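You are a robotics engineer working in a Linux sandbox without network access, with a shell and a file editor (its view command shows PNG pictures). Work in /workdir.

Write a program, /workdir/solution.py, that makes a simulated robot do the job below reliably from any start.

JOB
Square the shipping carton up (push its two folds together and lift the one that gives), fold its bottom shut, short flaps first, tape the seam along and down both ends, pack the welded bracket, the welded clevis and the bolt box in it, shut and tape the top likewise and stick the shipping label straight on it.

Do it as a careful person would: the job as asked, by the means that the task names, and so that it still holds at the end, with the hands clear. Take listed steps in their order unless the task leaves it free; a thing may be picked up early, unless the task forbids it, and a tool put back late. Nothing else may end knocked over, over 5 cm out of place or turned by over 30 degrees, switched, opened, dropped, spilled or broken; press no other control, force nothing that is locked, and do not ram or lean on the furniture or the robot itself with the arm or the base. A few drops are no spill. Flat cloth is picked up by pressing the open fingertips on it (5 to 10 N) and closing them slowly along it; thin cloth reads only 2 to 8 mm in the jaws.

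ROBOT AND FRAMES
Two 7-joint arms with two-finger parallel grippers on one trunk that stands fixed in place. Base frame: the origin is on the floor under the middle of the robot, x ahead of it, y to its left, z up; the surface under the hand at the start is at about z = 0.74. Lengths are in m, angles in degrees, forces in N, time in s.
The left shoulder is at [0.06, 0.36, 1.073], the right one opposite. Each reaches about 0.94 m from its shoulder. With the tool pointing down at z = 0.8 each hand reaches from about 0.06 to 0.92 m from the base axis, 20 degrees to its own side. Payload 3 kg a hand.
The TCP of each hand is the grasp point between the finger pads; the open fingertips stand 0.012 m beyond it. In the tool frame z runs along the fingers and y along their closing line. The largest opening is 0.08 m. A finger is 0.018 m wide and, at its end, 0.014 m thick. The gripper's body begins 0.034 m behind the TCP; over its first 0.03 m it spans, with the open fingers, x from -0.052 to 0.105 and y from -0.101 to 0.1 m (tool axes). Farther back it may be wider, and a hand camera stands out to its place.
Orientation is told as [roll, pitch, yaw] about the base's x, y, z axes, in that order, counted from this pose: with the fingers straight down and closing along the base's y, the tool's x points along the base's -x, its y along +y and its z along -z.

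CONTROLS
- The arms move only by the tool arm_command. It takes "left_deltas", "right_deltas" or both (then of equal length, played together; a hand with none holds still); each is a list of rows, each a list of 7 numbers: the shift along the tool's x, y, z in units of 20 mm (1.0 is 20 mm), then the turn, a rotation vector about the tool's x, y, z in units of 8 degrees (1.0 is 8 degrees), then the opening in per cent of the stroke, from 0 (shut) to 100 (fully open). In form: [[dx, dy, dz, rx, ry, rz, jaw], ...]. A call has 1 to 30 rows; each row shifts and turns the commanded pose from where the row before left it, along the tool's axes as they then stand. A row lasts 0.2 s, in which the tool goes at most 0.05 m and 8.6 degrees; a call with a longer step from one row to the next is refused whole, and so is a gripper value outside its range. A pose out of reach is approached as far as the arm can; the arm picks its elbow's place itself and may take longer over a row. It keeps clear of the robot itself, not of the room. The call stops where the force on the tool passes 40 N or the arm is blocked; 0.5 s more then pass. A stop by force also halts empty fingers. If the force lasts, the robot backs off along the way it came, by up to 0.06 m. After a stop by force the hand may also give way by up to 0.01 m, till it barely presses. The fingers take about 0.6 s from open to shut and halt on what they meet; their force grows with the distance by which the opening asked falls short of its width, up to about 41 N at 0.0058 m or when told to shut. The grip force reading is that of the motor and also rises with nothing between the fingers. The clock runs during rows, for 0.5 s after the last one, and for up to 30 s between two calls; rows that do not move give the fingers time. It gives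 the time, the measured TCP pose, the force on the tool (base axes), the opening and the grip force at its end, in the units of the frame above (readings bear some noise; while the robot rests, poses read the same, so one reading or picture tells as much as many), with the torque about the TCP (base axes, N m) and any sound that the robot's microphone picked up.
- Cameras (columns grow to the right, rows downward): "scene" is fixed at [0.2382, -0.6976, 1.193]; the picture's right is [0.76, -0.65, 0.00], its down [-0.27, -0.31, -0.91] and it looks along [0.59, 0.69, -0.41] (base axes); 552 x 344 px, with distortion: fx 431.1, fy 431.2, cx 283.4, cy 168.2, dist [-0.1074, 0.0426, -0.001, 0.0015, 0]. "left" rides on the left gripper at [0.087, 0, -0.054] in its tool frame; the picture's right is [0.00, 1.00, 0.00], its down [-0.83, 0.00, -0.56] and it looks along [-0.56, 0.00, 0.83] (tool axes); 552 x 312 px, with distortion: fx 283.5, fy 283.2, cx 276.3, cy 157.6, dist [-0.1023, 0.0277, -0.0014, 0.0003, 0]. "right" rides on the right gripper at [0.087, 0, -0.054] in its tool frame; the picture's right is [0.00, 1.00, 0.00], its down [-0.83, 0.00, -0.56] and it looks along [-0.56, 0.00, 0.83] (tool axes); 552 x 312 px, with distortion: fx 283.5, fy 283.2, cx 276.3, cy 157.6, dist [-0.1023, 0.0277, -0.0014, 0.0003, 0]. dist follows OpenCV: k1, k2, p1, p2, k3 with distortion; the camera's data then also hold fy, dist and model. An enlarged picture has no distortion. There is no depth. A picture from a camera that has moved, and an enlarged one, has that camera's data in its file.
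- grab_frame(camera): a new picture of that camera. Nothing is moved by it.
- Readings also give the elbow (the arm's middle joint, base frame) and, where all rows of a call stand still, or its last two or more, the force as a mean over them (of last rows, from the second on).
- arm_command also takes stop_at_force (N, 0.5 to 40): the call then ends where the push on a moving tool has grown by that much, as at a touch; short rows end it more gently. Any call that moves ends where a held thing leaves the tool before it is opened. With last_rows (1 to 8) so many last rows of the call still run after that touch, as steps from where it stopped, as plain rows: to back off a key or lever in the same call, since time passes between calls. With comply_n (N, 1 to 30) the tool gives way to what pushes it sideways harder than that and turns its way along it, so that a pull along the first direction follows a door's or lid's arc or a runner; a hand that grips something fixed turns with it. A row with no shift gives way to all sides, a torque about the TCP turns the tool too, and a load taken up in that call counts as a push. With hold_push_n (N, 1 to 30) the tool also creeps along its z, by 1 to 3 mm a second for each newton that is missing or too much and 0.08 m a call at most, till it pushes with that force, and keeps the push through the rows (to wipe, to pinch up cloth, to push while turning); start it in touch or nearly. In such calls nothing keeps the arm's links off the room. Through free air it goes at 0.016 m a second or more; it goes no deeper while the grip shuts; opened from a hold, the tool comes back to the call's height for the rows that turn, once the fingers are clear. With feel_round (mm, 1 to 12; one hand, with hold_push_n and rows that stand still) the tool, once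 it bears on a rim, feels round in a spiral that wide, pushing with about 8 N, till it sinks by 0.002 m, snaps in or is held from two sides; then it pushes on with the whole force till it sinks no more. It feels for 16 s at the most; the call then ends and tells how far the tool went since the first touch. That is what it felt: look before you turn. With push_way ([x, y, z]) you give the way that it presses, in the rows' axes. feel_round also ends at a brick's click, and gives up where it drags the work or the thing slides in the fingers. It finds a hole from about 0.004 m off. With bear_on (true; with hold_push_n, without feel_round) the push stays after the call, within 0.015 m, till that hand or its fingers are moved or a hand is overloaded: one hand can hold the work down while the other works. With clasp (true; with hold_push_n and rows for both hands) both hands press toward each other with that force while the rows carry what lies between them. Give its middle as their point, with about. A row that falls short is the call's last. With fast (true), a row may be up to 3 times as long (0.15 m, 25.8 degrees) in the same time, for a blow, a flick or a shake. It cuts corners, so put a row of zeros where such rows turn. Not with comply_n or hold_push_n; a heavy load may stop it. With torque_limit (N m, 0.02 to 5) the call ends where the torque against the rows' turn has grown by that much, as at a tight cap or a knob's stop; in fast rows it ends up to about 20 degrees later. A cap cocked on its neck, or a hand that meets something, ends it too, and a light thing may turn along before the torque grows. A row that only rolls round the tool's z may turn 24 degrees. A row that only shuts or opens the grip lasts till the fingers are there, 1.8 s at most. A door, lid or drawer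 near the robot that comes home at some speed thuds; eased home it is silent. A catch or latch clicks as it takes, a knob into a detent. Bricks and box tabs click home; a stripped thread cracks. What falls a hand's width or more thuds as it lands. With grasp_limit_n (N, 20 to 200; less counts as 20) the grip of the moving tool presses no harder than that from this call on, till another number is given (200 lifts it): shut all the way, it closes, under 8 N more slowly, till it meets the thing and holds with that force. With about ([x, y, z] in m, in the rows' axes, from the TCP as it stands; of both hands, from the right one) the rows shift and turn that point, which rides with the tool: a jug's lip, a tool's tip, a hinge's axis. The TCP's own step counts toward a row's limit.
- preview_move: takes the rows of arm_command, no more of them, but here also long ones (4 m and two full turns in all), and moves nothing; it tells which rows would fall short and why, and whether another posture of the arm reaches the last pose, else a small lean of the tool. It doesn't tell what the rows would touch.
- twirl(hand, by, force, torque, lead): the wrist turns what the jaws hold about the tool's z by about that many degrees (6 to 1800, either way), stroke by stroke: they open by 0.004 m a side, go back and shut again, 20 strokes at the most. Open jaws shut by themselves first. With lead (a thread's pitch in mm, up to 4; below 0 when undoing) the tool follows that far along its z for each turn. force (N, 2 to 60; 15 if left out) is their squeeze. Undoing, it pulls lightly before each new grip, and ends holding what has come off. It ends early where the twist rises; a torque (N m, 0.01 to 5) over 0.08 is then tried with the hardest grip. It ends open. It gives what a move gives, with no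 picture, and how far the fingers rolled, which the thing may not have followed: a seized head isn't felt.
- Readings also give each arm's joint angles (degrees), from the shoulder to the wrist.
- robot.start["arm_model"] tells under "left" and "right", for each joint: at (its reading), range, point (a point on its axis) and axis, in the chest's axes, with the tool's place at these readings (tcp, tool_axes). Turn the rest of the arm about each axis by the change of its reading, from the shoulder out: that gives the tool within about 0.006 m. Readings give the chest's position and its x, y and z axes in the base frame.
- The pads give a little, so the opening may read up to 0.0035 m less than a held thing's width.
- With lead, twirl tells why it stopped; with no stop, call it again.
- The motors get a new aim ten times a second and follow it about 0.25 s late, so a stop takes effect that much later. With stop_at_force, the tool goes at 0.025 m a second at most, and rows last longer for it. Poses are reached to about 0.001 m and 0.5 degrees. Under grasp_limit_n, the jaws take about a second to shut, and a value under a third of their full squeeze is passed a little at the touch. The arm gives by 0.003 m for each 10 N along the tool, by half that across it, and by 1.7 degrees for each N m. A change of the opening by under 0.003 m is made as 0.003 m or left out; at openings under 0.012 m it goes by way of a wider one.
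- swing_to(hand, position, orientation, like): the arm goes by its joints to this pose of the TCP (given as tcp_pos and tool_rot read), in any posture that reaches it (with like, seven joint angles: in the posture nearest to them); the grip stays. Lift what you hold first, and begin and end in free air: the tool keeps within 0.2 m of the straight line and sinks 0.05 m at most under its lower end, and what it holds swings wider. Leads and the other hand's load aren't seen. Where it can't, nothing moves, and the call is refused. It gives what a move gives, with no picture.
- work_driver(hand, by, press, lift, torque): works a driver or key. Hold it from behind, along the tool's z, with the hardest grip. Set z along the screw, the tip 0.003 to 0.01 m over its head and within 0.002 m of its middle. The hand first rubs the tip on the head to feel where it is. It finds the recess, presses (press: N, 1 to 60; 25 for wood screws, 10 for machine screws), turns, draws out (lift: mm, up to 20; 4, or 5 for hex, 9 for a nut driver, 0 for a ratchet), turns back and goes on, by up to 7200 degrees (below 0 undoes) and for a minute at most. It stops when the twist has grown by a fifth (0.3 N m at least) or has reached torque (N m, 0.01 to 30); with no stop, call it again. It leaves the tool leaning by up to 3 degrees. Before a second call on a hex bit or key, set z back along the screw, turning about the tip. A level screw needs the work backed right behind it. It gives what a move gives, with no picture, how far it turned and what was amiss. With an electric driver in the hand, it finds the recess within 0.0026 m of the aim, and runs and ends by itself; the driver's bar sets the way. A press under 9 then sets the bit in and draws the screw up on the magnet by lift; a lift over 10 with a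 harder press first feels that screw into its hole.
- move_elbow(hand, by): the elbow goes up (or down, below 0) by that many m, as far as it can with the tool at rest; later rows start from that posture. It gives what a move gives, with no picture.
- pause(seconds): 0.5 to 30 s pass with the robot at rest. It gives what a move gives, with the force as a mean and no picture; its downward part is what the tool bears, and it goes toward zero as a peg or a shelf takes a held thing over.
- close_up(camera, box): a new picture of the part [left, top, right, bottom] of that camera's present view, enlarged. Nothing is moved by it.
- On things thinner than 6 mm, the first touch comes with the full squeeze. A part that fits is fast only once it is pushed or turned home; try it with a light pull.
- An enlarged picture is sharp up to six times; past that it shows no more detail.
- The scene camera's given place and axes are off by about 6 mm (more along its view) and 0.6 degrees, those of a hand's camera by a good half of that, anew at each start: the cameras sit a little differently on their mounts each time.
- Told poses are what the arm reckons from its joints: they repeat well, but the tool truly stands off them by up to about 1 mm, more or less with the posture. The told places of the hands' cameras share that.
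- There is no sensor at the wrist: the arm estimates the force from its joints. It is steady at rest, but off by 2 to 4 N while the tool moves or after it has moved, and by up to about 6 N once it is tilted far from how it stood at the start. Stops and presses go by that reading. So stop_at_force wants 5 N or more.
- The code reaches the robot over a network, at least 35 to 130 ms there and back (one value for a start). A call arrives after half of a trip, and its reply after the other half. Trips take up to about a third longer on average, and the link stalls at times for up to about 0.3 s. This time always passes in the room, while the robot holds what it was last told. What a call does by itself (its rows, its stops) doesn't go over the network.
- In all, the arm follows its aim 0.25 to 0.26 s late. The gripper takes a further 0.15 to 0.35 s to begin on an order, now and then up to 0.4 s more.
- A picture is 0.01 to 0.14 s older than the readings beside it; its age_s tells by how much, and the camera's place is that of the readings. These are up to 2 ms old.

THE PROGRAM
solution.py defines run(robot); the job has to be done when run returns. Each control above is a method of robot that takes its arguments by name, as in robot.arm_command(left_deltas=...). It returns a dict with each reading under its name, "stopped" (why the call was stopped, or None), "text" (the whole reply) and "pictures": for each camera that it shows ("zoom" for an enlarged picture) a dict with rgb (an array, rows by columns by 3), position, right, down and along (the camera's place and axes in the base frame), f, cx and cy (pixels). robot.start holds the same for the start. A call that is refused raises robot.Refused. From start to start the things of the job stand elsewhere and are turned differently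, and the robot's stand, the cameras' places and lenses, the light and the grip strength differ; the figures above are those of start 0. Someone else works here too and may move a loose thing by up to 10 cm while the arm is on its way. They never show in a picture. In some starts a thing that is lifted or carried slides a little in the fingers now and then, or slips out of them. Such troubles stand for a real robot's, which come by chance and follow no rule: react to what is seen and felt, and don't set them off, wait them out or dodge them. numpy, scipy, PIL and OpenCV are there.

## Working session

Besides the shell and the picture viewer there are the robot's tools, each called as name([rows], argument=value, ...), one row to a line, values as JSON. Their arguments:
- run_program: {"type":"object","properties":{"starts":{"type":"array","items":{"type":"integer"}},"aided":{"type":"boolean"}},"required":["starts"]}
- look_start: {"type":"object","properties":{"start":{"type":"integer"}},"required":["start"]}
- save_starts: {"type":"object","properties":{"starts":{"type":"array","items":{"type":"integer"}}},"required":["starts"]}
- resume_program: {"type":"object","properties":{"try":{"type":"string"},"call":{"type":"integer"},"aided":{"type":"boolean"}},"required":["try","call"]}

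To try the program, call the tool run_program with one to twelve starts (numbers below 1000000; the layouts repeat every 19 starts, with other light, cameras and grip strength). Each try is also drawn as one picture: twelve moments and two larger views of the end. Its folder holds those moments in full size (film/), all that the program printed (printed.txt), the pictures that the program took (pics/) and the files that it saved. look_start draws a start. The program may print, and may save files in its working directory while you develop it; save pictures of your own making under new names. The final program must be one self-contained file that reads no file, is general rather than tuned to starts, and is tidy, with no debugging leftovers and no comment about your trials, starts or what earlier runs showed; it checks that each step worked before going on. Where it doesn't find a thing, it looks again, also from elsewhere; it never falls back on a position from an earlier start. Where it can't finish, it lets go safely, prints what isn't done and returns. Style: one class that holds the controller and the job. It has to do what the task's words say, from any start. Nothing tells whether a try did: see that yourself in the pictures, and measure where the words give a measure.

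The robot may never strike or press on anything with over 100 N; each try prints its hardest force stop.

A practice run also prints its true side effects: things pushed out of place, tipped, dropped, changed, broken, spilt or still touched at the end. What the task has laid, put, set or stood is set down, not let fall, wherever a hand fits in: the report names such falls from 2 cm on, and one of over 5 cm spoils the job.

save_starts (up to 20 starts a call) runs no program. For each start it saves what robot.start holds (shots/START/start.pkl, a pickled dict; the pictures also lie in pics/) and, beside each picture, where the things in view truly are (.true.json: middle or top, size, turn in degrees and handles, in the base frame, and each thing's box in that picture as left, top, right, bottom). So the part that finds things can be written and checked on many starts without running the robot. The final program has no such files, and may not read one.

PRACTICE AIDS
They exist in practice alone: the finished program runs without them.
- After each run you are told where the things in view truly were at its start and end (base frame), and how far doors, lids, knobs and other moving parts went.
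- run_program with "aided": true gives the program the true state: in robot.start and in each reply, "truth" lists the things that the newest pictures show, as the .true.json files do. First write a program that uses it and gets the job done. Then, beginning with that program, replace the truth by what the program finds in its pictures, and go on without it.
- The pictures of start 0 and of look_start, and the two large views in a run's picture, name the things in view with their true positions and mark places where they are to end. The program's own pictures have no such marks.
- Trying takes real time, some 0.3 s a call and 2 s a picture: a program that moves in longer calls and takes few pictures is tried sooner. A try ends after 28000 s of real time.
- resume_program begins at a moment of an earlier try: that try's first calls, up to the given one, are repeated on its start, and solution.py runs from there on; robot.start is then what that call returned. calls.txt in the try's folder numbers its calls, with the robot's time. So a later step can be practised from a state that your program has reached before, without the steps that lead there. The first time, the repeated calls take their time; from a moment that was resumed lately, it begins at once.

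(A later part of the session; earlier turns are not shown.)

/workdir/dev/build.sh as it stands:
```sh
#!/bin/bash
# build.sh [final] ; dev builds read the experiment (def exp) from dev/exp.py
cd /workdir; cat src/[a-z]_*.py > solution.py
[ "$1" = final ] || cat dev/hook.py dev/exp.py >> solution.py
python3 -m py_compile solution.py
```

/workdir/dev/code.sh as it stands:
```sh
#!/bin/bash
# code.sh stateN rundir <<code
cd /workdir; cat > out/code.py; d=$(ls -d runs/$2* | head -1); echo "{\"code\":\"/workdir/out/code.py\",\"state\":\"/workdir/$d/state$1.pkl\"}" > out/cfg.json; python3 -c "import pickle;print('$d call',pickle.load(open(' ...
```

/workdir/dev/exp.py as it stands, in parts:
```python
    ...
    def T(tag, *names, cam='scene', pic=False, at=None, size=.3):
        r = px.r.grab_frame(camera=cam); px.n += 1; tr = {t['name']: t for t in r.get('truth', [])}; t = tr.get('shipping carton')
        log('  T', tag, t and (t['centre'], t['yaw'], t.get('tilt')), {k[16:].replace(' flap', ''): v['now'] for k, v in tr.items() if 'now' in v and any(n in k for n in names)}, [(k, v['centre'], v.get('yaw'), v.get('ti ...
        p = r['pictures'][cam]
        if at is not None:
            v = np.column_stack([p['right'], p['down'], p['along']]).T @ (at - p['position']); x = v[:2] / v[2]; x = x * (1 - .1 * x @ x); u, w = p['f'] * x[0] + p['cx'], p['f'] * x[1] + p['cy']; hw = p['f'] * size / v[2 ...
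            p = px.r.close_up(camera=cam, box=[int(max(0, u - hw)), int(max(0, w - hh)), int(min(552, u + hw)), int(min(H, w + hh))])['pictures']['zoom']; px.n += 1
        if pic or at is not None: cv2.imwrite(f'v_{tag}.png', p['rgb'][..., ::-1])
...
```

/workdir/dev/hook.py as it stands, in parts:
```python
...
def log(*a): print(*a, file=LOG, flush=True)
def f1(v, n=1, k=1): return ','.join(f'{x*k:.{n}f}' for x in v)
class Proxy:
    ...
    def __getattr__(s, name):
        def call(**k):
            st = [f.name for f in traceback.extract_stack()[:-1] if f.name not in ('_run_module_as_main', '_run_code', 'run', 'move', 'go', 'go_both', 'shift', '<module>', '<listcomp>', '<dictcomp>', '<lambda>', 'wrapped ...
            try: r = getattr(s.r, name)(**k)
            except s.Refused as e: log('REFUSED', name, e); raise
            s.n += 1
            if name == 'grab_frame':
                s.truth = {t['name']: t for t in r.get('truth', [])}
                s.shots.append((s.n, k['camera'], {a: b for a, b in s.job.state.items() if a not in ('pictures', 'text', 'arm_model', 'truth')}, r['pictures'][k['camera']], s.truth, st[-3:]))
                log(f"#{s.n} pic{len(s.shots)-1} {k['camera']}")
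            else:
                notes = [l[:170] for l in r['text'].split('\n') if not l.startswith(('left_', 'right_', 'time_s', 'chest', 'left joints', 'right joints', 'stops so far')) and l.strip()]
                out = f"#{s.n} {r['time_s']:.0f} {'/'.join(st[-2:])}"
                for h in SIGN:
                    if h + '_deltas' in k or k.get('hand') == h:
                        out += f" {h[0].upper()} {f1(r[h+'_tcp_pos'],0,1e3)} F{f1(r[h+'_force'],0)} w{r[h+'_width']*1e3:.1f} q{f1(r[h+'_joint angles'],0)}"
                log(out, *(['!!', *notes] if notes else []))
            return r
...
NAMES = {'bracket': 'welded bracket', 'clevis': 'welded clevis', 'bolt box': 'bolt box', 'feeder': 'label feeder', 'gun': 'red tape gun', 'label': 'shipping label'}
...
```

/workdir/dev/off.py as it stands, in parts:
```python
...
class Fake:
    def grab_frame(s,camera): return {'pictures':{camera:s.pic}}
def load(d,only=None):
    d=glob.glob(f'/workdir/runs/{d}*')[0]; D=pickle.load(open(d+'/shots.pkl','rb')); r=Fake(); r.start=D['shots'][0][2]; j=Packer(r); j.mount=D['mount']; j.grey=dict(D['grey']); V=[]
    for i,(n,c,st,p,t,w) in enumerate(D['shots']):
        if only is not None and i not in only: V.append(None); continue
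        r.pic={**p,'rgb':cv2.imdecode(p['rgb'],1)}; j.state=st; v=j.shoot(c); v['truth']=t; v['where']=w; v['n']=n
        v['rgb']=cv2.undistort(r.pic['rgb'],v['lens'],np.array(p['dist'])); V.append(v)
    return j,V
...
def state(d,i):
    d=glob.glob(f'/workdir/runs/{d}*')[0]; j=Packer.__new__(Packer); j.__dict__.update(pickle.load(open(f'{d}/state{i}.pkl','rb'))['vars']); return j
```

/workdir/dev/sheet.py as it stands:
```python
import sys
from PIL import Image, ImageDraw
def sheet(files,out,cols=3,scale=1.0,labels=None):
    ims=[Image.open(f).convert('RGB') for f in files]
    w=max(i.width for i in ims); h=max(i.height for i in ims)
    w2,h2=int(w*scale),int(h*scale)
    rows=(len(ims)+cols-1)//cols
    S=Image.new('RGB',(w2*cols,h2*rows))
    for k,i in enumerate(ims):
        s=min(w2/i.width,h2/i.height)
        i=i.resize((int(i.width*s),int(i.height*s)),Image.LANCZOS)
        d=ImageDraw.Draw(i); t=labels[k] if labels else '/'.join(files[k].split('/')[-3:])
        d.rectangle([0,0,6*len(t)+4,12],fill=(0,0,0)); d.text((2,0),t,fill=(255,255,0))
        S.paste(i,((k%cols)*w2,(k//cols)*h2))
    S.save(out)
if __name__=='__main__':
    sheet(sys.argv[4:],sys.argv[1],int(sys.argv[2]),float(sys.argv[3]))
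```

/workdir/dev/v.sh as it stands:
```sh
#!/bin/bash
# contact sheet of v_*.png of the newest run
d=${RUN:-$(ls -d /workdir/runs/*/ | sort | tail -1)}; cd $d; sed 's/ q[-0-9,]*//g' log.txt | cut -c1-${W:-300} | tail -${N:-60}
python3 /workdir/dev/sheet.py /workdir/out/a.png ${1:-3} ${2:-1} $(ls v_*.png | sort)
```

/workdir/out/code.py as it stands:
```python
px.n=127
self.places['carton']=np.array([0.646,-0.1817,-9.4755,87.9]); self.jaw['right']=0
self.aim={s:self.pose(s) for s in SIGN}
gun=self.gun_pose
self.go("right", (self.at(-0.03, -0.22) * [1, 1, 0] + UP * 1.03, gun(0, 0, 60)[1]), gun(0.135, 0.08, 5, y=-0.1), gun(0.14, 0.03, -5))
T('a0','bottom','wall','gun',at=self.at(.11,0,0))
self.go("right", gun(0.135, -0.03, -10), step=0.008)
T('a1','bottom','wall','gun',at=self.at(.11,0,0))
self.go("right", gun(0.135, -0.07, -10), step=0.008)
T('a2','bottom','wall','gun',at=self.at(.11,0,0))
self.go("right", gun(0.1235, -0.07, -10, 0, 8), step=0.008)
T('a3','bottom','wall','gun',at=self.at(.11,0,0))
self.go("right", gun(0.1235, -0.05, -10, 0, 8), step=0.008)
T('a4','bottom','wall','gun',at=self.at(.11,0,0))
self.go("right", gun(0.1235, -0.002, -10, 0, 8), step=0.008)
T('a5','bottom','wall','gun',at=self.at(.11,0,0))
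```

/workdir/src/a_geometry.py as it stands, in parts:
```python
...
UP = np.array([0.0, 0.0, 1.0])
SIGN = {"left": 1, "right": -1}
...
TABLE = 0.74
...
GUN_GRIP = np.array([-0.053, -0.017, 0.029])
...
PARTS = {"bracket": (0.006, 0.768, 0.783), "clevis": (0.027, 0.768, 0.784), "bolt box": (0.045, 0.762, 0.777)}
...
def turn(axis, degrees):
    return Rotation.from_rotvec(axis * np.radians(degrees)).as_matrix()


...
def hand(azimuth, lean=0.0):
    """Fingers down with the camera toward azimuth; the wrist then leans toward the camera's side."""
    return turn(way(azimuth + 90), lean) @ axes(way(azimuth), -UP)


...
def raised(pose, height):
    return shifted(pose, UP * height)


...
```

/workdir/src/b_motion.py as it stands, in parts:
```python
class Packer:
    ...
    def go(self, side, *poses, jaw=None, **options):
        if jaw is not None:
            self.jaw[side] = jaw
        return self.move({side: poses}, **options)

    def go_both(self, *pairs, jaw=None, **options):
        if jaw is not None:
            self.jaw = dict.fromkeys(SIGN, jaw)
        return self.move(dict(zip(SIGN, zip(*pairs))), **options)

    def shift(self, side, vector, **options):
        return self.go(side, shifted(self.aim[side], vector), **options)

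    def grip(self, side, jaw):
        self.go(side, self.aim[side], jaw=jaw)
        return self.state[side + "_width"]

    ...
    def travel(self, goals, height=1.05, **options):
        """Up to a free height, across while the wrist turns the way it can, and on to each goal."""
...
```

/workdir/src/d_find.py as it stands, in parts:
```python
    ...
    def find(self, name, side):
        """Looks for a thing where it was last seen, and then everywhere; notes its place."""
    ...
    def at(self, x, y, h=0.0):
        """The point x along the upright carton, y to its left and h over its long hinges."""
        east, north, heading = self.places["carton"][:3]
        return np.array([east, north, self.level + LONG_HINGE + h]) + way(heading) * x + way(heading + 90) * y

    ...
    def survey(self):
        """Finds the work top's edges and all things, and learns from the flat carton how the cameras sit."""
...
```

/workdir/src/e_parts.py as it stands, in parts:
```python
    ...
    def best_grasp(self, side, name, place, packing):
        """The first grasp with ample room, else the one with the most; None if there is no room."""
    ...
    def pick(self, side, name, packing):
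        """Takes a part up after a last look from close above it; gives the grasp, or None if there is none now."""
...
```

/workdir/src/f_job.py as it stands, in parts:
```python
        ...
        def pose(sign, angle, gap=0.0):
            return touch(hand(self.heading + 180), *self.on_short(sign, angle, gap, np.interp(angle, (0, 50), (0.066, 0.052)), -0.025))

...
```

resume_program(try="056_start57", call=127, aided=true)

```text
start 57: the program ran to its end; ended at 254 s after 4 calls; force stops 0; side effects: dp carton back bottom is still touched; dp carton front bottom is still touched; picture: runs/057_start57/film.png
truly, at the start (base frame, m): shipping carton middle [0.73, -0.075, 0.742], turned -90.0 degrees; welded bracket middle [0.712, 0.127, 0.759], turned -101.0 degrees; shipping carton inside top [0.685, -0.075, 0.818], turned -90.0 degrees; welded clevis middle [0.706, 0.284, 0.759], turned 32.0 degrees; bolt box middle [0.587, 0.106, 0.756], turned 147.0 degrees; shipping label middle [0.82, 0.14, 0.815], turned -90.0 degrees; shipping carton back bottom flap middle [0.641, -0.225, 0.751], turned to 0.0 degrees (shut 90.0, open 0.0); shipping carton front bottom flap middle [0.641, -0.075, 0.742], turned to 0.0 degrees (shut 90.0, open 0.0); shipping carton right bottom flap middle [0.645, -0.26, 0.744], turned to -0.0 degrees (shut 90.0, open 0.0); shipping carton left bottom flap middle [0.645, -0.04, 0.748], turned to 0.0 degrees (shut 90.0, open 0.0); shipping carton back wall middle [0.73, -0.225, 0.751], turned to 178.0 degrees (shut 90.0, open 0.0); shipping carton right wall middle [0.73, -0.26, 0.744], turned to 2.0 degrees (shut 90.0, open 0.0); shipping carton left wall middle [0.73, -0.04, 0.748], turned to 2.0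 degrees (shut 90.0, open 0.0); shipping carton back top flap middle [0.819, -0.225, 0.751], turned to 0.0 degrees (shut 90.0, open 0.0); shipping carton front top flap middle [0.819, -0.075, 0.742], turned to 0.0 degrees (shut 90.0, open 0.0); shipping carton left top flap middle [0.815, -0.04, 0.748], turned to 0.0 degrees (shut 90.0, open 0.0)
truly, at the end (base frame, m): shipping carton middle [0.629, -0.259, 0.866], turned -10.0 degrees; welded bracket middle [0.578, 0.45, 0.759], turned -160.0 degrees; shipping carton inside top [0.643, -0.183, 0.911], turned -10.0 degrees; welded clevis middle [0.706, 0.284, 0.759], turned 32.0 degrees; bolt box middle [0.58, 0.271, 0.756], turned -160.0 degrees; shipping label middle [0.82, 0.14, 0.815], turned -90.0 degrees; shipping carton left bottom flap middle [0.573, -0.172, 0.913], turned to 89.6 degrees (shut 90.0, open 0.0); shipping carton left wall middle [0.536, -0.164, 0.866], turned to 87.4 degrees (shut 90.0, open 0.0); shipping carton front bottom flap middle [0.636, -0.221, 0.919], turned to 87.2 degrees (shut 90.0, open 0.0); shipping carton back bottom flap middle [0.656, -0.146, 0.919], turned to 87.1 degrees (shut 90.0, open 0.0); shipping carton back wall middle [0.663, -0.108, 0.866], turned to 92.6 degrees (shut 90.0, open 0.0); shipping carton left top flap middle [0.536, -0.164, 0.781], turned to 0.0 degrees (shut 90.0, open 0.0); shipping carton front top flap middle [0.63, -0.257, 0.778], turned to 2.9 degrees (shut 90.0, open 0.0); shipping carton back top flap middle [0.662, -0.11, 0.778], turned to 2.0 degrees (shut 90.0, open 0.0); red tape gun middle [0.94, -0.366, 0.768], turned 132.0 degrees; leaflet middle [1.105, -0.171, 0.873], turned -88.0 degrees
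truly, parts that move: shipping carton back bottom flap turns from 90 (shut) to 0 (open) degrees: 0 at the start, -0.9 to 90.3 on the way, 87.1 at the end; shipping carton front bottom flap turns from 90 (shut) to 0 (open) degrees: 0 at the start, -1.1 to 90.3 on the way, 87.2 at the end; shipping carton right bottom flap turns from 90 (shut) to 0 (open) degrees: -0 at the start, -0 to 118.4 on the way, 89.6 at the end; shipping carton left bottom flap turns from 90 (shut) to 0 (open) degrees: 0 at the start, 0 to 117.1 on the way, 89.6 at the end; shipping carton back wall turns from 90 (shut) to 0 (open) degrees: 178 at the start, 90 to 178 on the way, 92.6 at the end; shipping carton right wall turns from 90 (shut) to 0 (open) degrees: 2 at the start, 2 to 90 on the way, 87.4 at the end; shipping carton left wall turns from 90 (shut) to 0 (open) degrees: 2 at the start, 2 to 90 on the way, 87.4 at the end; shipping carton back top flap turns from 90 (shut) to 0 (open) degrees: 0 at the start, 0 to 7.1 on the way, 2 at the end
RuntimeError: stopped in row 3 (right hand): the held thing left the tool; the commanded pose is now
```

```bash
cd /workdir; W=400 dev/v.sh 3 1
```

```text
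#128 252  R 834,-214,1140 F1,-1,-5 w22.0
  T a0 ([0.63, -0.258, 0.866], -10.0, 90) {'left bottom': 89.7, 'left wall': 87.4, 'front bottom': 90.0, 'back bottom': 90.0, 'back wall': 92.6, 'right bottom': 89.7} [('red tape gun', [0.851, -0.193, 1.089], 90.0, 116)] L [-1.0, 0.8, 10.4] R [0.6, -1.1, -5.1]
#131 254  R 837,-214,1121 F1,-0,-2 w0.0 !! heard: thud stopped in row 3 (right hand): the held thing left the tool; the commanded pose is now the measured one
Traceback (most recent call last):
  File "solution.py", line 1157, in run
    try: exp(job, px, cfg)
         ~~~^^^^^^^^^^^^^^
  File "solution.py", line 1190, in exp
    exec(open(cfg['code']).read(), {**globals(), 'j': j, 'self': j, 'px': px, 'T': T}); return
    ~~~~^^^^^^^^^^^^^^^^^^^^^^^^^^^^^^^^^^^^^^^^^^^^^^^^^^^^^^^^^^^^^^^^^^^^^^^^^^^^^^
  File "<string>", line 7, in <module>
  File "solution.py", line 239, in go
    return self.move({side: poses}, **options)
           ~~~~~~~~~^^^^^^^^^^^^^^^^^^^^^^^^^^
  File "solution.py", line 233, in move
    raise RuntimeError(self.state["stopped"] or "a pose is out of reach")
RuntimeError: stopped in row 3 (right hand): the held thing left the tool; the commanded pose is now the measured one
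```

View /workdir/out/a.png

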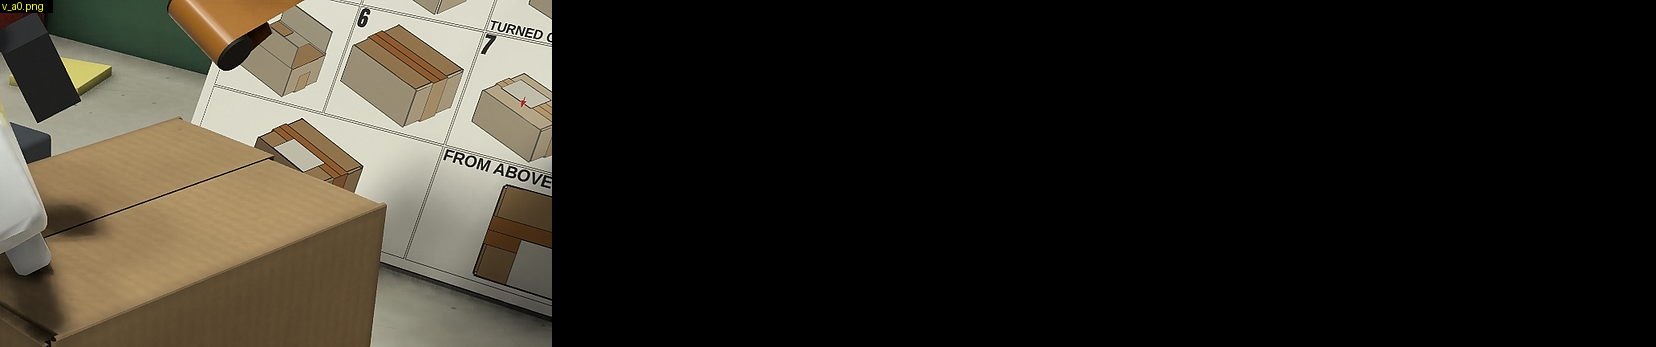

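```bash
cd /workdir; sed -i "s/ w{r\[h+'_width'\]\*1e3:.1f} q/ w{r[h+'_width']*1e3:.1f}{'g%.0f' % r[h+'_gripper_force'] if r[h+'_gripper_force'] > 5 else ''} q/" dev/hook.py; dev/code.sh 3 056_start57 <<'E'
px.n=125
self.places['carton']=np.array([0.646,-0.1817,-9.4755,87.9]); self.jaw['right']=100
self.aim={s:self.pose(s) for s in SIGN}
gun=self.gun_pose
self.grip('right',0)
T('a0','gun',cam='right',pic=True); log(self.state['right_ft_torque'])
self.shift('right',UP*.02,step=.01)
T('a1','gun',cam='right',pic=True); log(self.state['right_ft_torque'])
self.shift('right',UP*.05,step=.03)
T('a2','gun',cam='right'); log(self.state['right_ft_torque'])
self.shift('right',UP*.13,step=.03)
T('a3','gun',cam='right',pic=True); log(self.state['right_ft_torque'])
T('a3s','gun',at=self.aim['right'][0],size=.45)
self.state=px.pause(seconds=3)
T('a4','gun',cam='right'); log(self.state['right_ft_torque'])
self.go("right", (self.at(-0.03, -0.22) * [1, 1, 0] + UP * 1.03, gun(0, 0, 60)[1]))
T('a5','gun',cam='right',pic=True); log(self.state['right_ft_torque'])
self.go("right", gun(0.135, 0.08, 5, y=-0.1), gun(0.14, 0.03, -5))
T('a6','gun',cam='right',pic=True); log(self.state['right_ft_torque'])
E
```

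```text
runs/056_start57 call 117
```

resume_program(try="056_start57", call=125, aided=true)

```text
start 57: the program ran to its end; ended at 258 s after 16 calls; force stops 0; side effects: dp carton back bottom is still touched; dp carton front bottom is still touched; dp gun is still touched; picture: runs/058_start57/film.png
truly, at the start (base frame, m): shipping carton middle [0.73, -0.075, 0.742], turned -90.0 degrees; welded bracket middle [0.712, 0.127, 0.759], turned -101.0 degrees; shipping carton inside top [0.685, -0.075, 0.818], turned -90.0 degrees; welded clevis middle [0.706, 0.284, 0.759], turned 32.0 degrees; bolt box middle [0.587, 0.106, 0.756], turned 147.0 degrees; shipping label middle [0.82, 0.14, 0.815], turned -90.0 degrees; shipping carton back bottom flap middle [0.641, -0.225, 0.751], turned to 0.0 degrees (shut 90.0, open 0.0); shipping carton front bottom flap middle [0.641, -0.075, 0.742], turned to 0.0 degrees (shut 90.0, open 0.0); shipping carton right bottom flap middle [0.645, -0.26, 0.744], turned to -0.0 degrees (shut 90.0, open 0.0); shipping carton left bottom flap middle [0.645, -0.04, 0.748], turned to 0.0 degrees (shut 90.0, open 0.0); shipping carton back wall middle [0.73, -0.225, 0.751], turned to 178.0 degrees (shut 90.0, open 0.0); shipping carton right wall middle [0.73, -0.26, 0.744], turned to 2.0 degrees (shut 90.0, open 0.0); shipping carton left wall middle [0.73, -0.04, 0.748], turned to 2.0 degrees (shut 90.0, open 0.0); shipping carton back top flap middle [0.819, -0.225, 0.751], turned to 0.0 degrees (shut 90.0, open 0.0); shipping carton front top flap middle [0.819, -0.075, 0.742], turned to 0.0 degrees (shut 90.0, open 0.0); shipping carton left top flap middle [0.815, -0.04, 0.748], turned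 to 0.0 degrees (shut 90.0, open 0.0)
truly, at the end (base frame, m): shipping carton middle [0.63, -0.258, 0.866], turned -10.0 degrees; welded bracket middle [0.578, 0.45, 0.759], turned -160.0 degrees; shipping carton inside top [0.643, -0.182, 0.911], turned -10.0 degrees; welded clevis middle [0.706, 0.284, 0.759], turned 32.0 degrees; bolt box middle [0.58, 0.271, 0.756], turned -160.0 degrees; shipping label middle [0.82, 0.14, 0.815], turned -90.0 degrees; shipping carton left bottom flap middle [0.573, -0.171, 0.913], turned to 89.7 degrees (shut 90.0, open 0.0); shipping carton left wall middle [0.536, -0.163, 0.866], turned to 87.4 degrees (shut 90.0, open 0.0); shipping carton front bottom flap middle [0.636, -0.22, 0.917], turned to 90.0 degrees (shut 90.0, open 0.0); red tape gun middle [0.851, -0.19, 1.087], turned 90.0 degrees; shipping carton back bottom flap middle [0.656, -0.145, 0.917], turned to 90.0 degrees (shut 90.0, open 0.0); shipping carton back wall middle [0.663, -0.108, 0.866], turned to 92.6 degrees (shut 90.0, open 0.0); shipping carton left top flap middle [0.536, -0.163, 0.781], turned to 0.0 degrees (shut 90.0, open 0.0); shipping carton front top flap middle [0.63, -0.256, 0.778], turned to 3.3 degrees (shut 90.0, open 0.0); shipping carton back top flap middle [0.662, -0.11, 0.778], turned to 3.2 degrees (shut 90.0, open 0.0); shipping carton right top flap middle [0.756, -0.202, 0.781], turned to -0.0 degrees (shut 90.0, open 0.0)
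truly, parts that move: shipping carton back bottom flap turns from 90 (shut) to 0 (open) degrees: 0 at the start, -0.9 to 90.3 on the way, 90 at the end; shipping carton front bottom flap turns from 90 (shut) to 0 (open) degrees: 0 at the start, -1.1 to 90.3 on the way, 90 at the end; shipping carton right bottom flap turns from 90 (shut) to 0 (open) degrees: -0 at the start, -0 to 118.4 on the way, 89.7 at the end; shipping carton left bottom flap turns from 90 (shut) to 0 (open) degrees: 0 at the start, 0 to 117.1 on the way, 89.7 at the end; shipping carton back wall turns from 90 (shut) to 0 (open) degrees: 178 at the start, 90 to 178 on the way, 92.6 at the end; shipping carton right wall turns from 90 (shut) to 0 (open) degrees: 2 at the start, 2 to 90 on the way, 87.4 at the end; shipping carton left wall turns from 90 (shut) to 0 (open) degrees: 2 at the start, 2 to 90 on the way, 87.4 at the end; shipping carton back top flap turns from 90 (shut) to 0 (open) degrees: 0 at the start, 0 to 7.1 on the way, 3.2 at the end
```

```bash
cd /workdir; W=400 dev/v.sh 3 1
```

```text
#126 244 grip R 694,-482,769 F1,-1,-1 w22.0g23
  T a0 ([0.63, -0.258, 0.866], -10.0, 90) {} [('red tape gun', [0.744, -0.455, 0.769], 10.0, 0)] L [-0.8, -0.3, 10.0] R [0.9, -1.2, -0.7]
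[-0.15, -0.07, -0.15]
#128 245  R 693,-481,787 F1,-1,-5 w22.0g23
  T a1 ([0.63, -0.258, 0.866], -10.0, 90) {} [('red tape gun', [0.744, -0.455, 0.782], 10.0, 5)] L [-0.9, 0.1, 10.2] R [1.0, -0.7, -5.0]
[-0.2, 0.54, -0.08]
#130 246  R 693,-481,839 F1,-1,-5 w22.0g23
  T a2 ([0.63, -0.258, 0.866], -10.0, 90) {} [('red tape gun', [0.74, -0.455, 0.82], 10.0, 21)] L [0.9, -0.6, 9.2] R [0.9, -1.2, -4.8]
[-0.05, 0.31, 0.02]
#132 248  R 693,-482,968 F1,-1,-5 w22.0g23
  T a3 ([0.63, -0.258, 0.866], -10.0, 90) {} [('red tape gun', [0.738, -0.456, 0.944], 10.0, 27)] L [-0.4, 0.0, 10.0] R [0.6, -1.1, -4.7]
[-0.11, 0.46, 0.01]
  T a3s ([0.63, -0.258, 0.866], -10.0, 90) {} [('red tape gun', [0.738, -0.456, 0.944], 10.0, 27)] L [-0.4, 0.0, 10.0] R [0.6, -1.1, -4.7]
#136 252 
  T a4 ([0.63, -0.258, 0.866], -10.0, 90) {} [('red tape gun', [0.738, -0.455, 0.944], 10.0, 26)] L [-0.6, -0.3, 10.2] R [0.2, -1.2, -4.6]
[-0.04, 0.34, 0.06]
#138 255  R 580,-393,1031 F1,0,-7 w22.0g23
  T a5 ([0.63, -0.258, 0.866], -10.0, 90) {} [('red tape gun', [0.635, -0.378, 1.02], 20.0, 102)] L [-0.4, 0.3, 10.3] R [1.0, 0.0, -6.7]
[-0.06, 0.14, 0.0]
#140 258  R 834,-213,1140 F1,-1,-5 w22.0g23
  T a6 ([0.63, -0.258, 0.866], -10.0, 90) {} [('red tape gun', [0.851, -0.19, 1.087], 90.0, 116)] L [-1.0, -0.7, 10.3] R [0.7, -0.6, -5.0]
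[-0.08, -0.23, 0.09]
```

View /workdir/out/a.png

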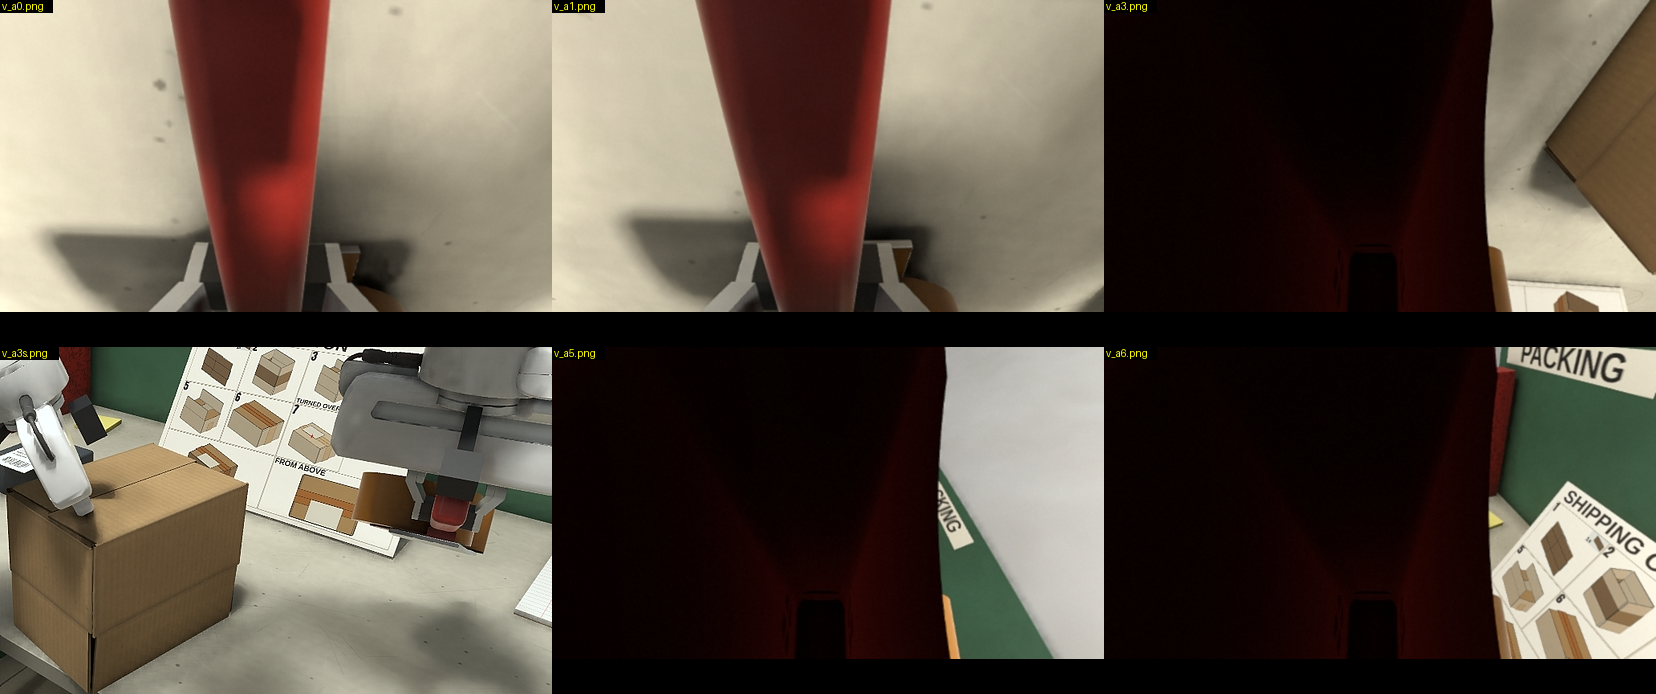

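```bash
cd /workdir
ls runs/058_start57 runs/049_start43 | head -40; head -5 runs/058_start57/calls.txt | cut -c1-200; python3 - <<'E'
import pickle,json
s=pickle.load(open('/workdir/shots/5/start.pkl','rb')); print(s.keys()); 
t=json.load(open('/workdir/shots/0/pics/'+[f for f in __import__('os').listdir('/workdir/shots/0/pics') if f.endswith('scene.true.json')][0]))
t=t if isinstance(t,list) else t.get('things',t)
print([x for x in t if 'gun' in x['name']])
E
```

```text
runs/049_start43:
calls.txt
film
film.png
log.txt
pics
printed.txt
shots.pkl
solution.py
state0.pkl
state1.pkl
state2.pkl

runs/058_start57:
calls.txt
film
film.png
log.txt
pics
printed.txt
shots.pkl
solution.py
v_a0.png
v_a1.png
v_a3.png
v_a3s.png
v_a5.png
v_a6.png
1 2.4 s arm_command
2 2.5 s grab_frame
3 2.8 s grab_frame
4 8.4 s arm_command
5 8.5 s grab_frame
dict_keys(['stopped', 'text', 'time_s', 'left_tcp_pos', 'left_tool_rot', 'left_force', 'left_ft_torque', 'left_width', 'left_gripper_force', 'left_joint angles', 'left_elbow', 'right_tcp_pos', 'right_tool_rot', 'right_force', 'right_ft_torque', 'right_width', 'right_gripper_force', 'right_joint angles', 'right_elbow', 'chest position', 'chest axes', 'pictures', 'arm_model'])
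[]
```

```bash
cd /workdir; dev/code.sh 3 056_start57 <<'E'
px.n=124
self.places['carton']=np.array([0.646,-0.1817,-9.4755,87.9]); self.jaw['right']=100
self.aim={s:self.pose(s) for s in SIGN}
gun=self.gun_pose
x,y,heading=0.7445,-0.4566,9.9
grasp=np.array([x, y, TABLE]) + turn(UP, heading) @ [-0.05,-0.017,0.0145], hand(heading + 180)
self.go('right',raised(grasp,.02),step=.02)
T('a0','gun',at=grasp[0],size=.3)
self.go('right',grasp,stop_at_force=6,step=.002)
T('a1','gun',at=grasp[0],size=.2)
self.grip('right',0)
T('a2','gun',at=grasp[0],size=.2); log(self.state['right_ft_torque'])
self.shift('right',UP*.02,step=.01)
T('a3','gun',cam='right',pic=True); log(self.state['right_ft_torque'])
self.shift('right',UP*.18,step=.03)
T('a4','gun',cam='right',pic=True); log(self.state['right_ft_torque'])
T('a4s','gun',at=self.aim['right'][0],size=.3)
self.go("right", (self.at(-0.03, -0.22) * [1, 1, 0] + UP * 1.03, gun(0, 0, 60)[1]))
T('a5','gun',cam='right',pic=True); log(self.state['right_ft_torque'])
E
```

```text
runs/056_start57 call 117
```

resume_program(try="056_start57", call=124, aided=true)

```text
start 57: the program ran to its end; ended at 251 s after 16 calls; force stops 0; side effects: dp carton back bottom is still touched; dp carton front bottom is still touched; picture: runs/059_start57/film.png
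truly, at the start (base frame, m): shipping carton middle [0.73, -0.075, 0.742], turned -90.0 degrees; welded bracket middle [0.712, 0.127, 0.759], turned -101.0 degrees; shipping carton inside top [0.685, -0.075, 0.818], turned -90.0 degrees; welded clevis middle [0.706, 0.284, 0.759], turned 32.0 degrees; bolt box middle [0.587, 0.106, 0.756], turned 147.0 degrees; shipping label middle [0.82, 0.14, 0.815], turned -90.0 degrees; shipping carton back bottom flap middle [0.641, -0.225, 0.751], turned to 0.0 degrees (shut 90.0, open 0.0); shipping carton front bottom flap middle [0.641, -0.075, 0.742], turned to 0.0 degrees (shut 90.0, open 0.0); shipping carton right bottom flap middle [0.645, -0.26, 0.744], turned to -0.0 degrees (shut 90.0, open 0.0); shipping carton left bottom flap middle [0.645, -0.04, 0.748], turned to 0.0 degrees (shut 90.0, open 0.0); shipping carton back wall middle [0.73, -0.225, 0.751], turned to 178.0 degrees (shut 90.0, open 0.0); shipping carton right wall middle [0.73, -0.26, 0.744], turned to 2.0 degrees (shut 90.0, open 0.0); shipping carton left wall middle [0.73, -0.04, 0.748], turned to 2.0 degrees (shut 90.0, open 0.0); shipping carton back top flap middle [0.819, -0.225, 0.751], turned to 0.0 degrees (shut 90.0, open 0.0); shipping carton front top flap middle [0.819, -0.075, 0.742], turned to 0.0 degrees (shut 90.0, open 0.0); shipping carton left top flap middle [0.815, -0.04, 0.748], turned to 0.0 degrees (shut 90.0, open 0.0)
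truly, at the end (base frame, m): shipping carton middle [0.63, -0.258, 0.866], turned -10.0 degrees; welded bracket middle [0.578, 0.45, 0.759], turned -160.0 degrees; shipping carton inside top [0.643, -0.183, 0.911], turned -10.0 degrees; welded clevis middle [0.706, 0.284, 0.759], turned 32.0 degrees; bolt box middle [0.58, 0.271, 0.756], turned -160.0 degrees; shipping label middle [0.82, 0.14, 0.815], turned -90.0 degrees; shipping carton left bottom flap middle [0.573, -0.172, 0.913], turned to 89.6 degrees (shut 90.0, open 0.0); shipping carton left wall middle [0.536, -0.164, 0.866], turned to 87.4 degrees (shut 90.0, open 0.0); shipping carton front bottom flap middle [0.636, -0.221, 0.919], turned to 87.1 degrees (shut 90.0, open 0.0); shipping carton back bottom flap middle [0.656, -0.146, 0.919], turned to 87.1 degrees (shut 90.0, open 0.0); shipping carton back wall middle [0.663, -0.108, 0.866], turned to 92.6 degrees (shut 90.0, open 0.0); shipping carton right bottom flap middle [0.719, -0.195, 0.913], turned to 89.6 degrees (shut 90.0, open 0.0); shipping carton left top flap middle [0.536, -0.164, 0.781], turned to 0.0 degrees (shut 90.0, open 0.0); shipping carton front top flap middle [0.63, -0.256, 0.778], turned to 3.7 degrees (shut 90.0, open 0.0); shipping carton back top flap middle [0.662, -0.11, 0.778], turned to 2.8 degrees (shut 90.0, open 0.0); shipping carton right wall middle [0.756, -0.203, 0.866], turned to 87.4 degrees (shut 90.0, open 0.0)
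truly, parts that move: shipping carton back bottom flap turns from 90 (shut) to 0 (open) degrees: 0 at the start, -0.9 to 90.3 on the way, 87.1 at the end; shipping carton front bottom flap turns from 90 (shut) to 0 (open) degrees: 0 at the start, -1.1 to 90.3 on the way, 87.1 at the end; shipping carton right bottom flap turns from 90 (shut) to 0 (open) degrees: -0 at the start, -0 to 118.4 on the way, 89.6 at the end; shipping carton left bottom flap turns from 90 (shut) to 0 (open) degrees: 0 at the start, 0 to 117.1 on the way, 89.6 at the end; shipping carton back wall turns from 90 (shut) to 0 (open) degrees: 178 at the start, 90 to 178 on the way, 92.6 at the end; shipping carton right wall turns from 90 (shut) to 0 (open) degrees: 2 at the start, 2 to 90 on the way, 87.4 at the end; shipping carton left wall turns from 90 (shut) to 0 (open) degrees: 2 at the start, 2 to 90 on the way, 87.4 at the end; shipping carton back top flap turns from 90 (shut) to 0 (open) degrees: 0 at the start, 0 to 7.1 on the way, 2.8 at the end
RuntimeError: stopped in row 2 (right hand): the held thing left the tool; the commanded pose is now
```

```bash
cd /workdir; W=400 dev/v.sh 3 1
```

```text
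#125 241  R 699,-482,774 F1,-1,0 w80.0
  T a0 ([0.63, -0.258, 0.866], -10.0, 90) {} [('red tape gun', [0.744, -0.456, 0.769], 10.0, 0)] L [-0.8, 0.2, 9.8] R [0.6, -1.1, 0.0]
#128 244  R 698,-482,754 F1,-0,0 w80.0
  T a1 ([0.63, -0.258, 0.866], -10.0, 90) {} [('red tape gun', [0.744, -0.456, 0.769], 10.0, 0)] L [-0.7, 0.2, 9.8] R [0.8, -0.5, 0.5]
#131 246 grip R 698,-482,754 F1,-1,-0 w22.0g23
  T a2 ([0.63, -0.258, 0.866], -10.0, 90) {} [('red tape gun', [0.744, -0.456, 0.769], 10.0, 0)] L [-0.6, 0.3, 9.9] R [0.8, -1.0, -0.2]
[-0.03, 0.27, 0.04]
#134 247  R 698,-482,773 F2,-0,-4 w22.0g23
  T a3 ([0.63, -0.258, 0.866], -10.0, 90) {} [('red tape gun', [0.745, -0.456, 0.783], 10.0, 6)] L [0.3, -0.1, 8.9] R [1.5, -0.5, -3.7]
[-0.11, 0.26, -0.14]
#136 249  R 697,-481,954 F-0,-1,-5 w22.0g23
  T a4 ([0.63, -0.258, 0.866], -10.0, 90) {} [('red tape gun', [0.745, -0.455, 0.96], 10.0, 10)] L [-0.7, 0.1, 9.9] R [-0.5, -1.1, -5.2]
[-0.1, 0.39, -0.06]
  T a4s ([0.63, -0.258, 0.866], -10.0, 90) {} [('red tape gun', [0.746, -0.455, 0.96], 10.0, 10)] L [-0.7, 0.1, 9.9] R [-0.5, -1.1, -5.2]
#140 251  R 686,-471,963 F1,-1,-1 w0.0g18 !! stopped in row 2 (right hand): the held thing left the tool; the commanded pose is now the measured one
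Traceback (most recent call last):
  File "solution.py", line 1157, in run
    try: exp(job, px, cfg)
         ~~~^^^^^^^^^^^^^^
  File "solution.py", line 1190, in exp
    exec(open(cfg['code']).read(), {**globals(), 'j': j, 'self': j, 'px': px, 'T': T}); return
    ~~~~^^^^^^^^^^^^^^^^^^^^^^^^^^^^^^^^^^^^^^^^^^^^^^^^^^^^^^^^^^^^^^^^^^^^^^^^^^^^^^
  File "<string>", line 18, in <module>
  File "solution.py", line 239, in go
    return self.move({side: poses}, **options)
           ~~~~~~~~~^^^^^^^^^^^^^^^^^^^^^^^^^^
  File "solution.py", line 233, in move
    raise RuntimeError(self.state["stopped"] or "a pose is out of reach")
RuntimeError: stopped in row 2 (right hand): the held thing left the tool; the commanded pose is now the measured one
```

View /workdir/out/a.png

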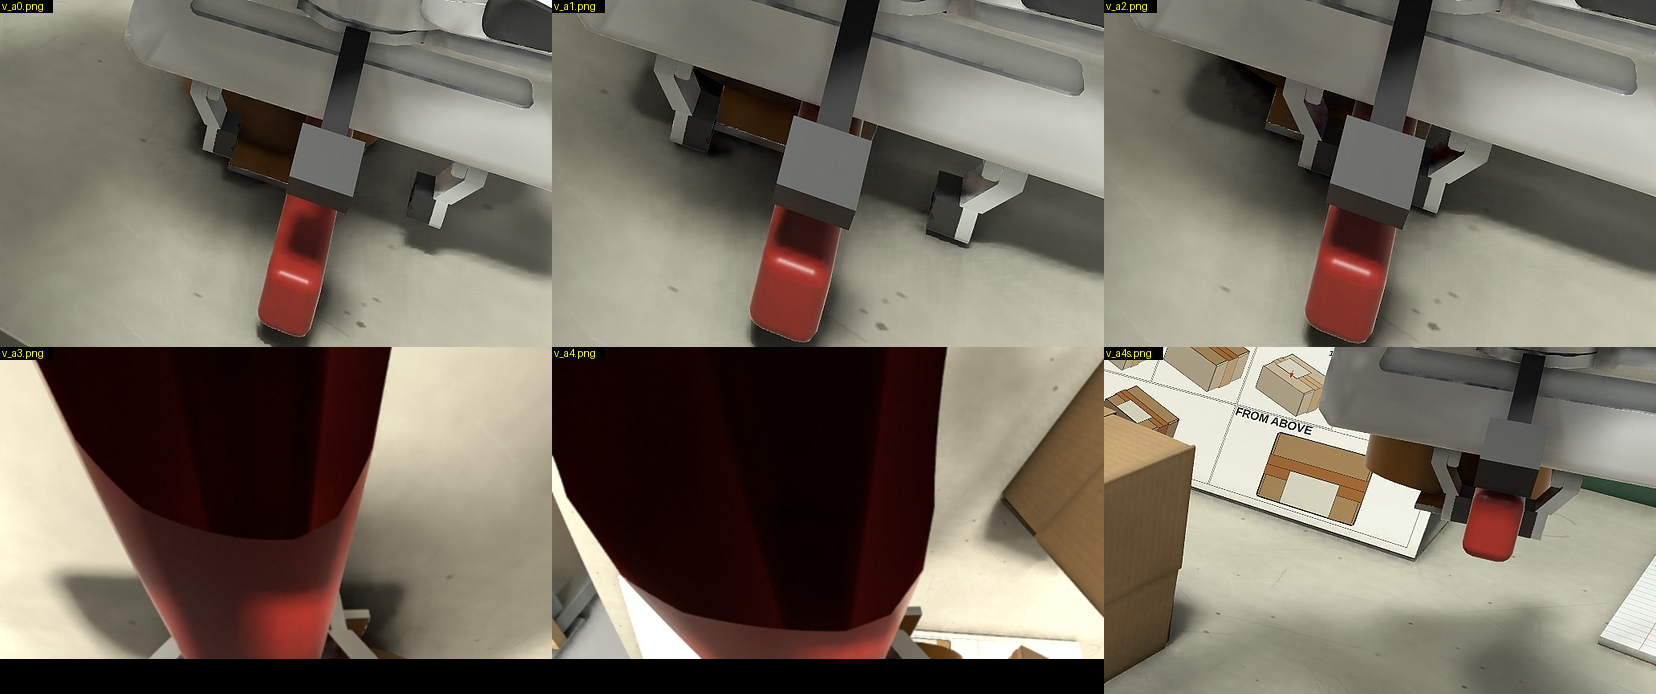

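```bash
cd /workdir; cat > out/code.py <<'E'
def tr(side,name):
    r=px.r.grab_frame(camera=side); px.n+=1
    return next((t for t in r.get('truth',[]) if t['name']==NAMES[name]),None)
def rel(side,name):
    t=tr(side,name); p,R=self.pose(side)
    return name[:3]+':'+('gone' if t is None else f1(R.T@(np.array(t['centre'])-p),0,1e3)+' t%s'%t.get('tilt'))+' w%.1f g%.0f'%(self.state[side+'_width']*1e3,self.state[side+'_gripper_force'])
self.survey()
name=max(PARTS,key=lambda n:self.places[n][1] if self.best_grasp('left',n,self.places[n],False) else -9)
log('@ part',name)
for cycle in range(3):
    try:
        gp=self.pick('left',name,False); self.shift('left',UP*.12)
        x, y, heading = self.find("gun", "right")
        grasp = np.array([x, y, TABLE]) + turn(UP, heading) @ GUN_GRIP, hand(heading + 180)
        self.jaw["right"] = 100
        self.travel({"right": raised(grasp, 0.06)}, 0.92); self.go("right", grasp,step=.01); self.grip("right", 0)
        log('@ %.0f grip'%self.state['time_s'],rel('right','gun'),rel('left',name))
        self.shift("right", UP * 0.1, step=0.03)
        log('@ %.0f lift'%self.state['time_s'],rel('right','gun'),rel('left',name))
        for k in range(5):
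            self.go_both(*[(raised(gp,h),raised(grasp,h)) for h in (.2,.12)],step=.012)
            log('@ %.0f     '%self.state['time_s'],rel('right','gun'),rel('left',name))
        self.go_both((gp,grasp),step=.012); self.grip('left',100); self.grip('right',100); self.go_both((raised(gp,.1),raised(grasp,.1)))
    except RuntimeError as e:
        log('@ %.0f'%self.state['time_s'],str(e)[:70],rel('right','gun'),rel('left',name))
        self.aim={s:self.pose(s) for s in SIGN}
        for s in SIGN:
            if self.state[s+'_width']>.003 and self.jaw[s]==0: self.go(s,(self.aim[s][0]*[1,1,0]+UP*(gp if s=='left' else grasp)[0][2],self.aim[s][1]),step=.012)
            self.grip(s,100); self.shift(s,UP*.12)
E
echo '{"code":"/workdir/out/code.py"}' > out/cfg.json; dev/build.sh
```

```text
(no output)
```

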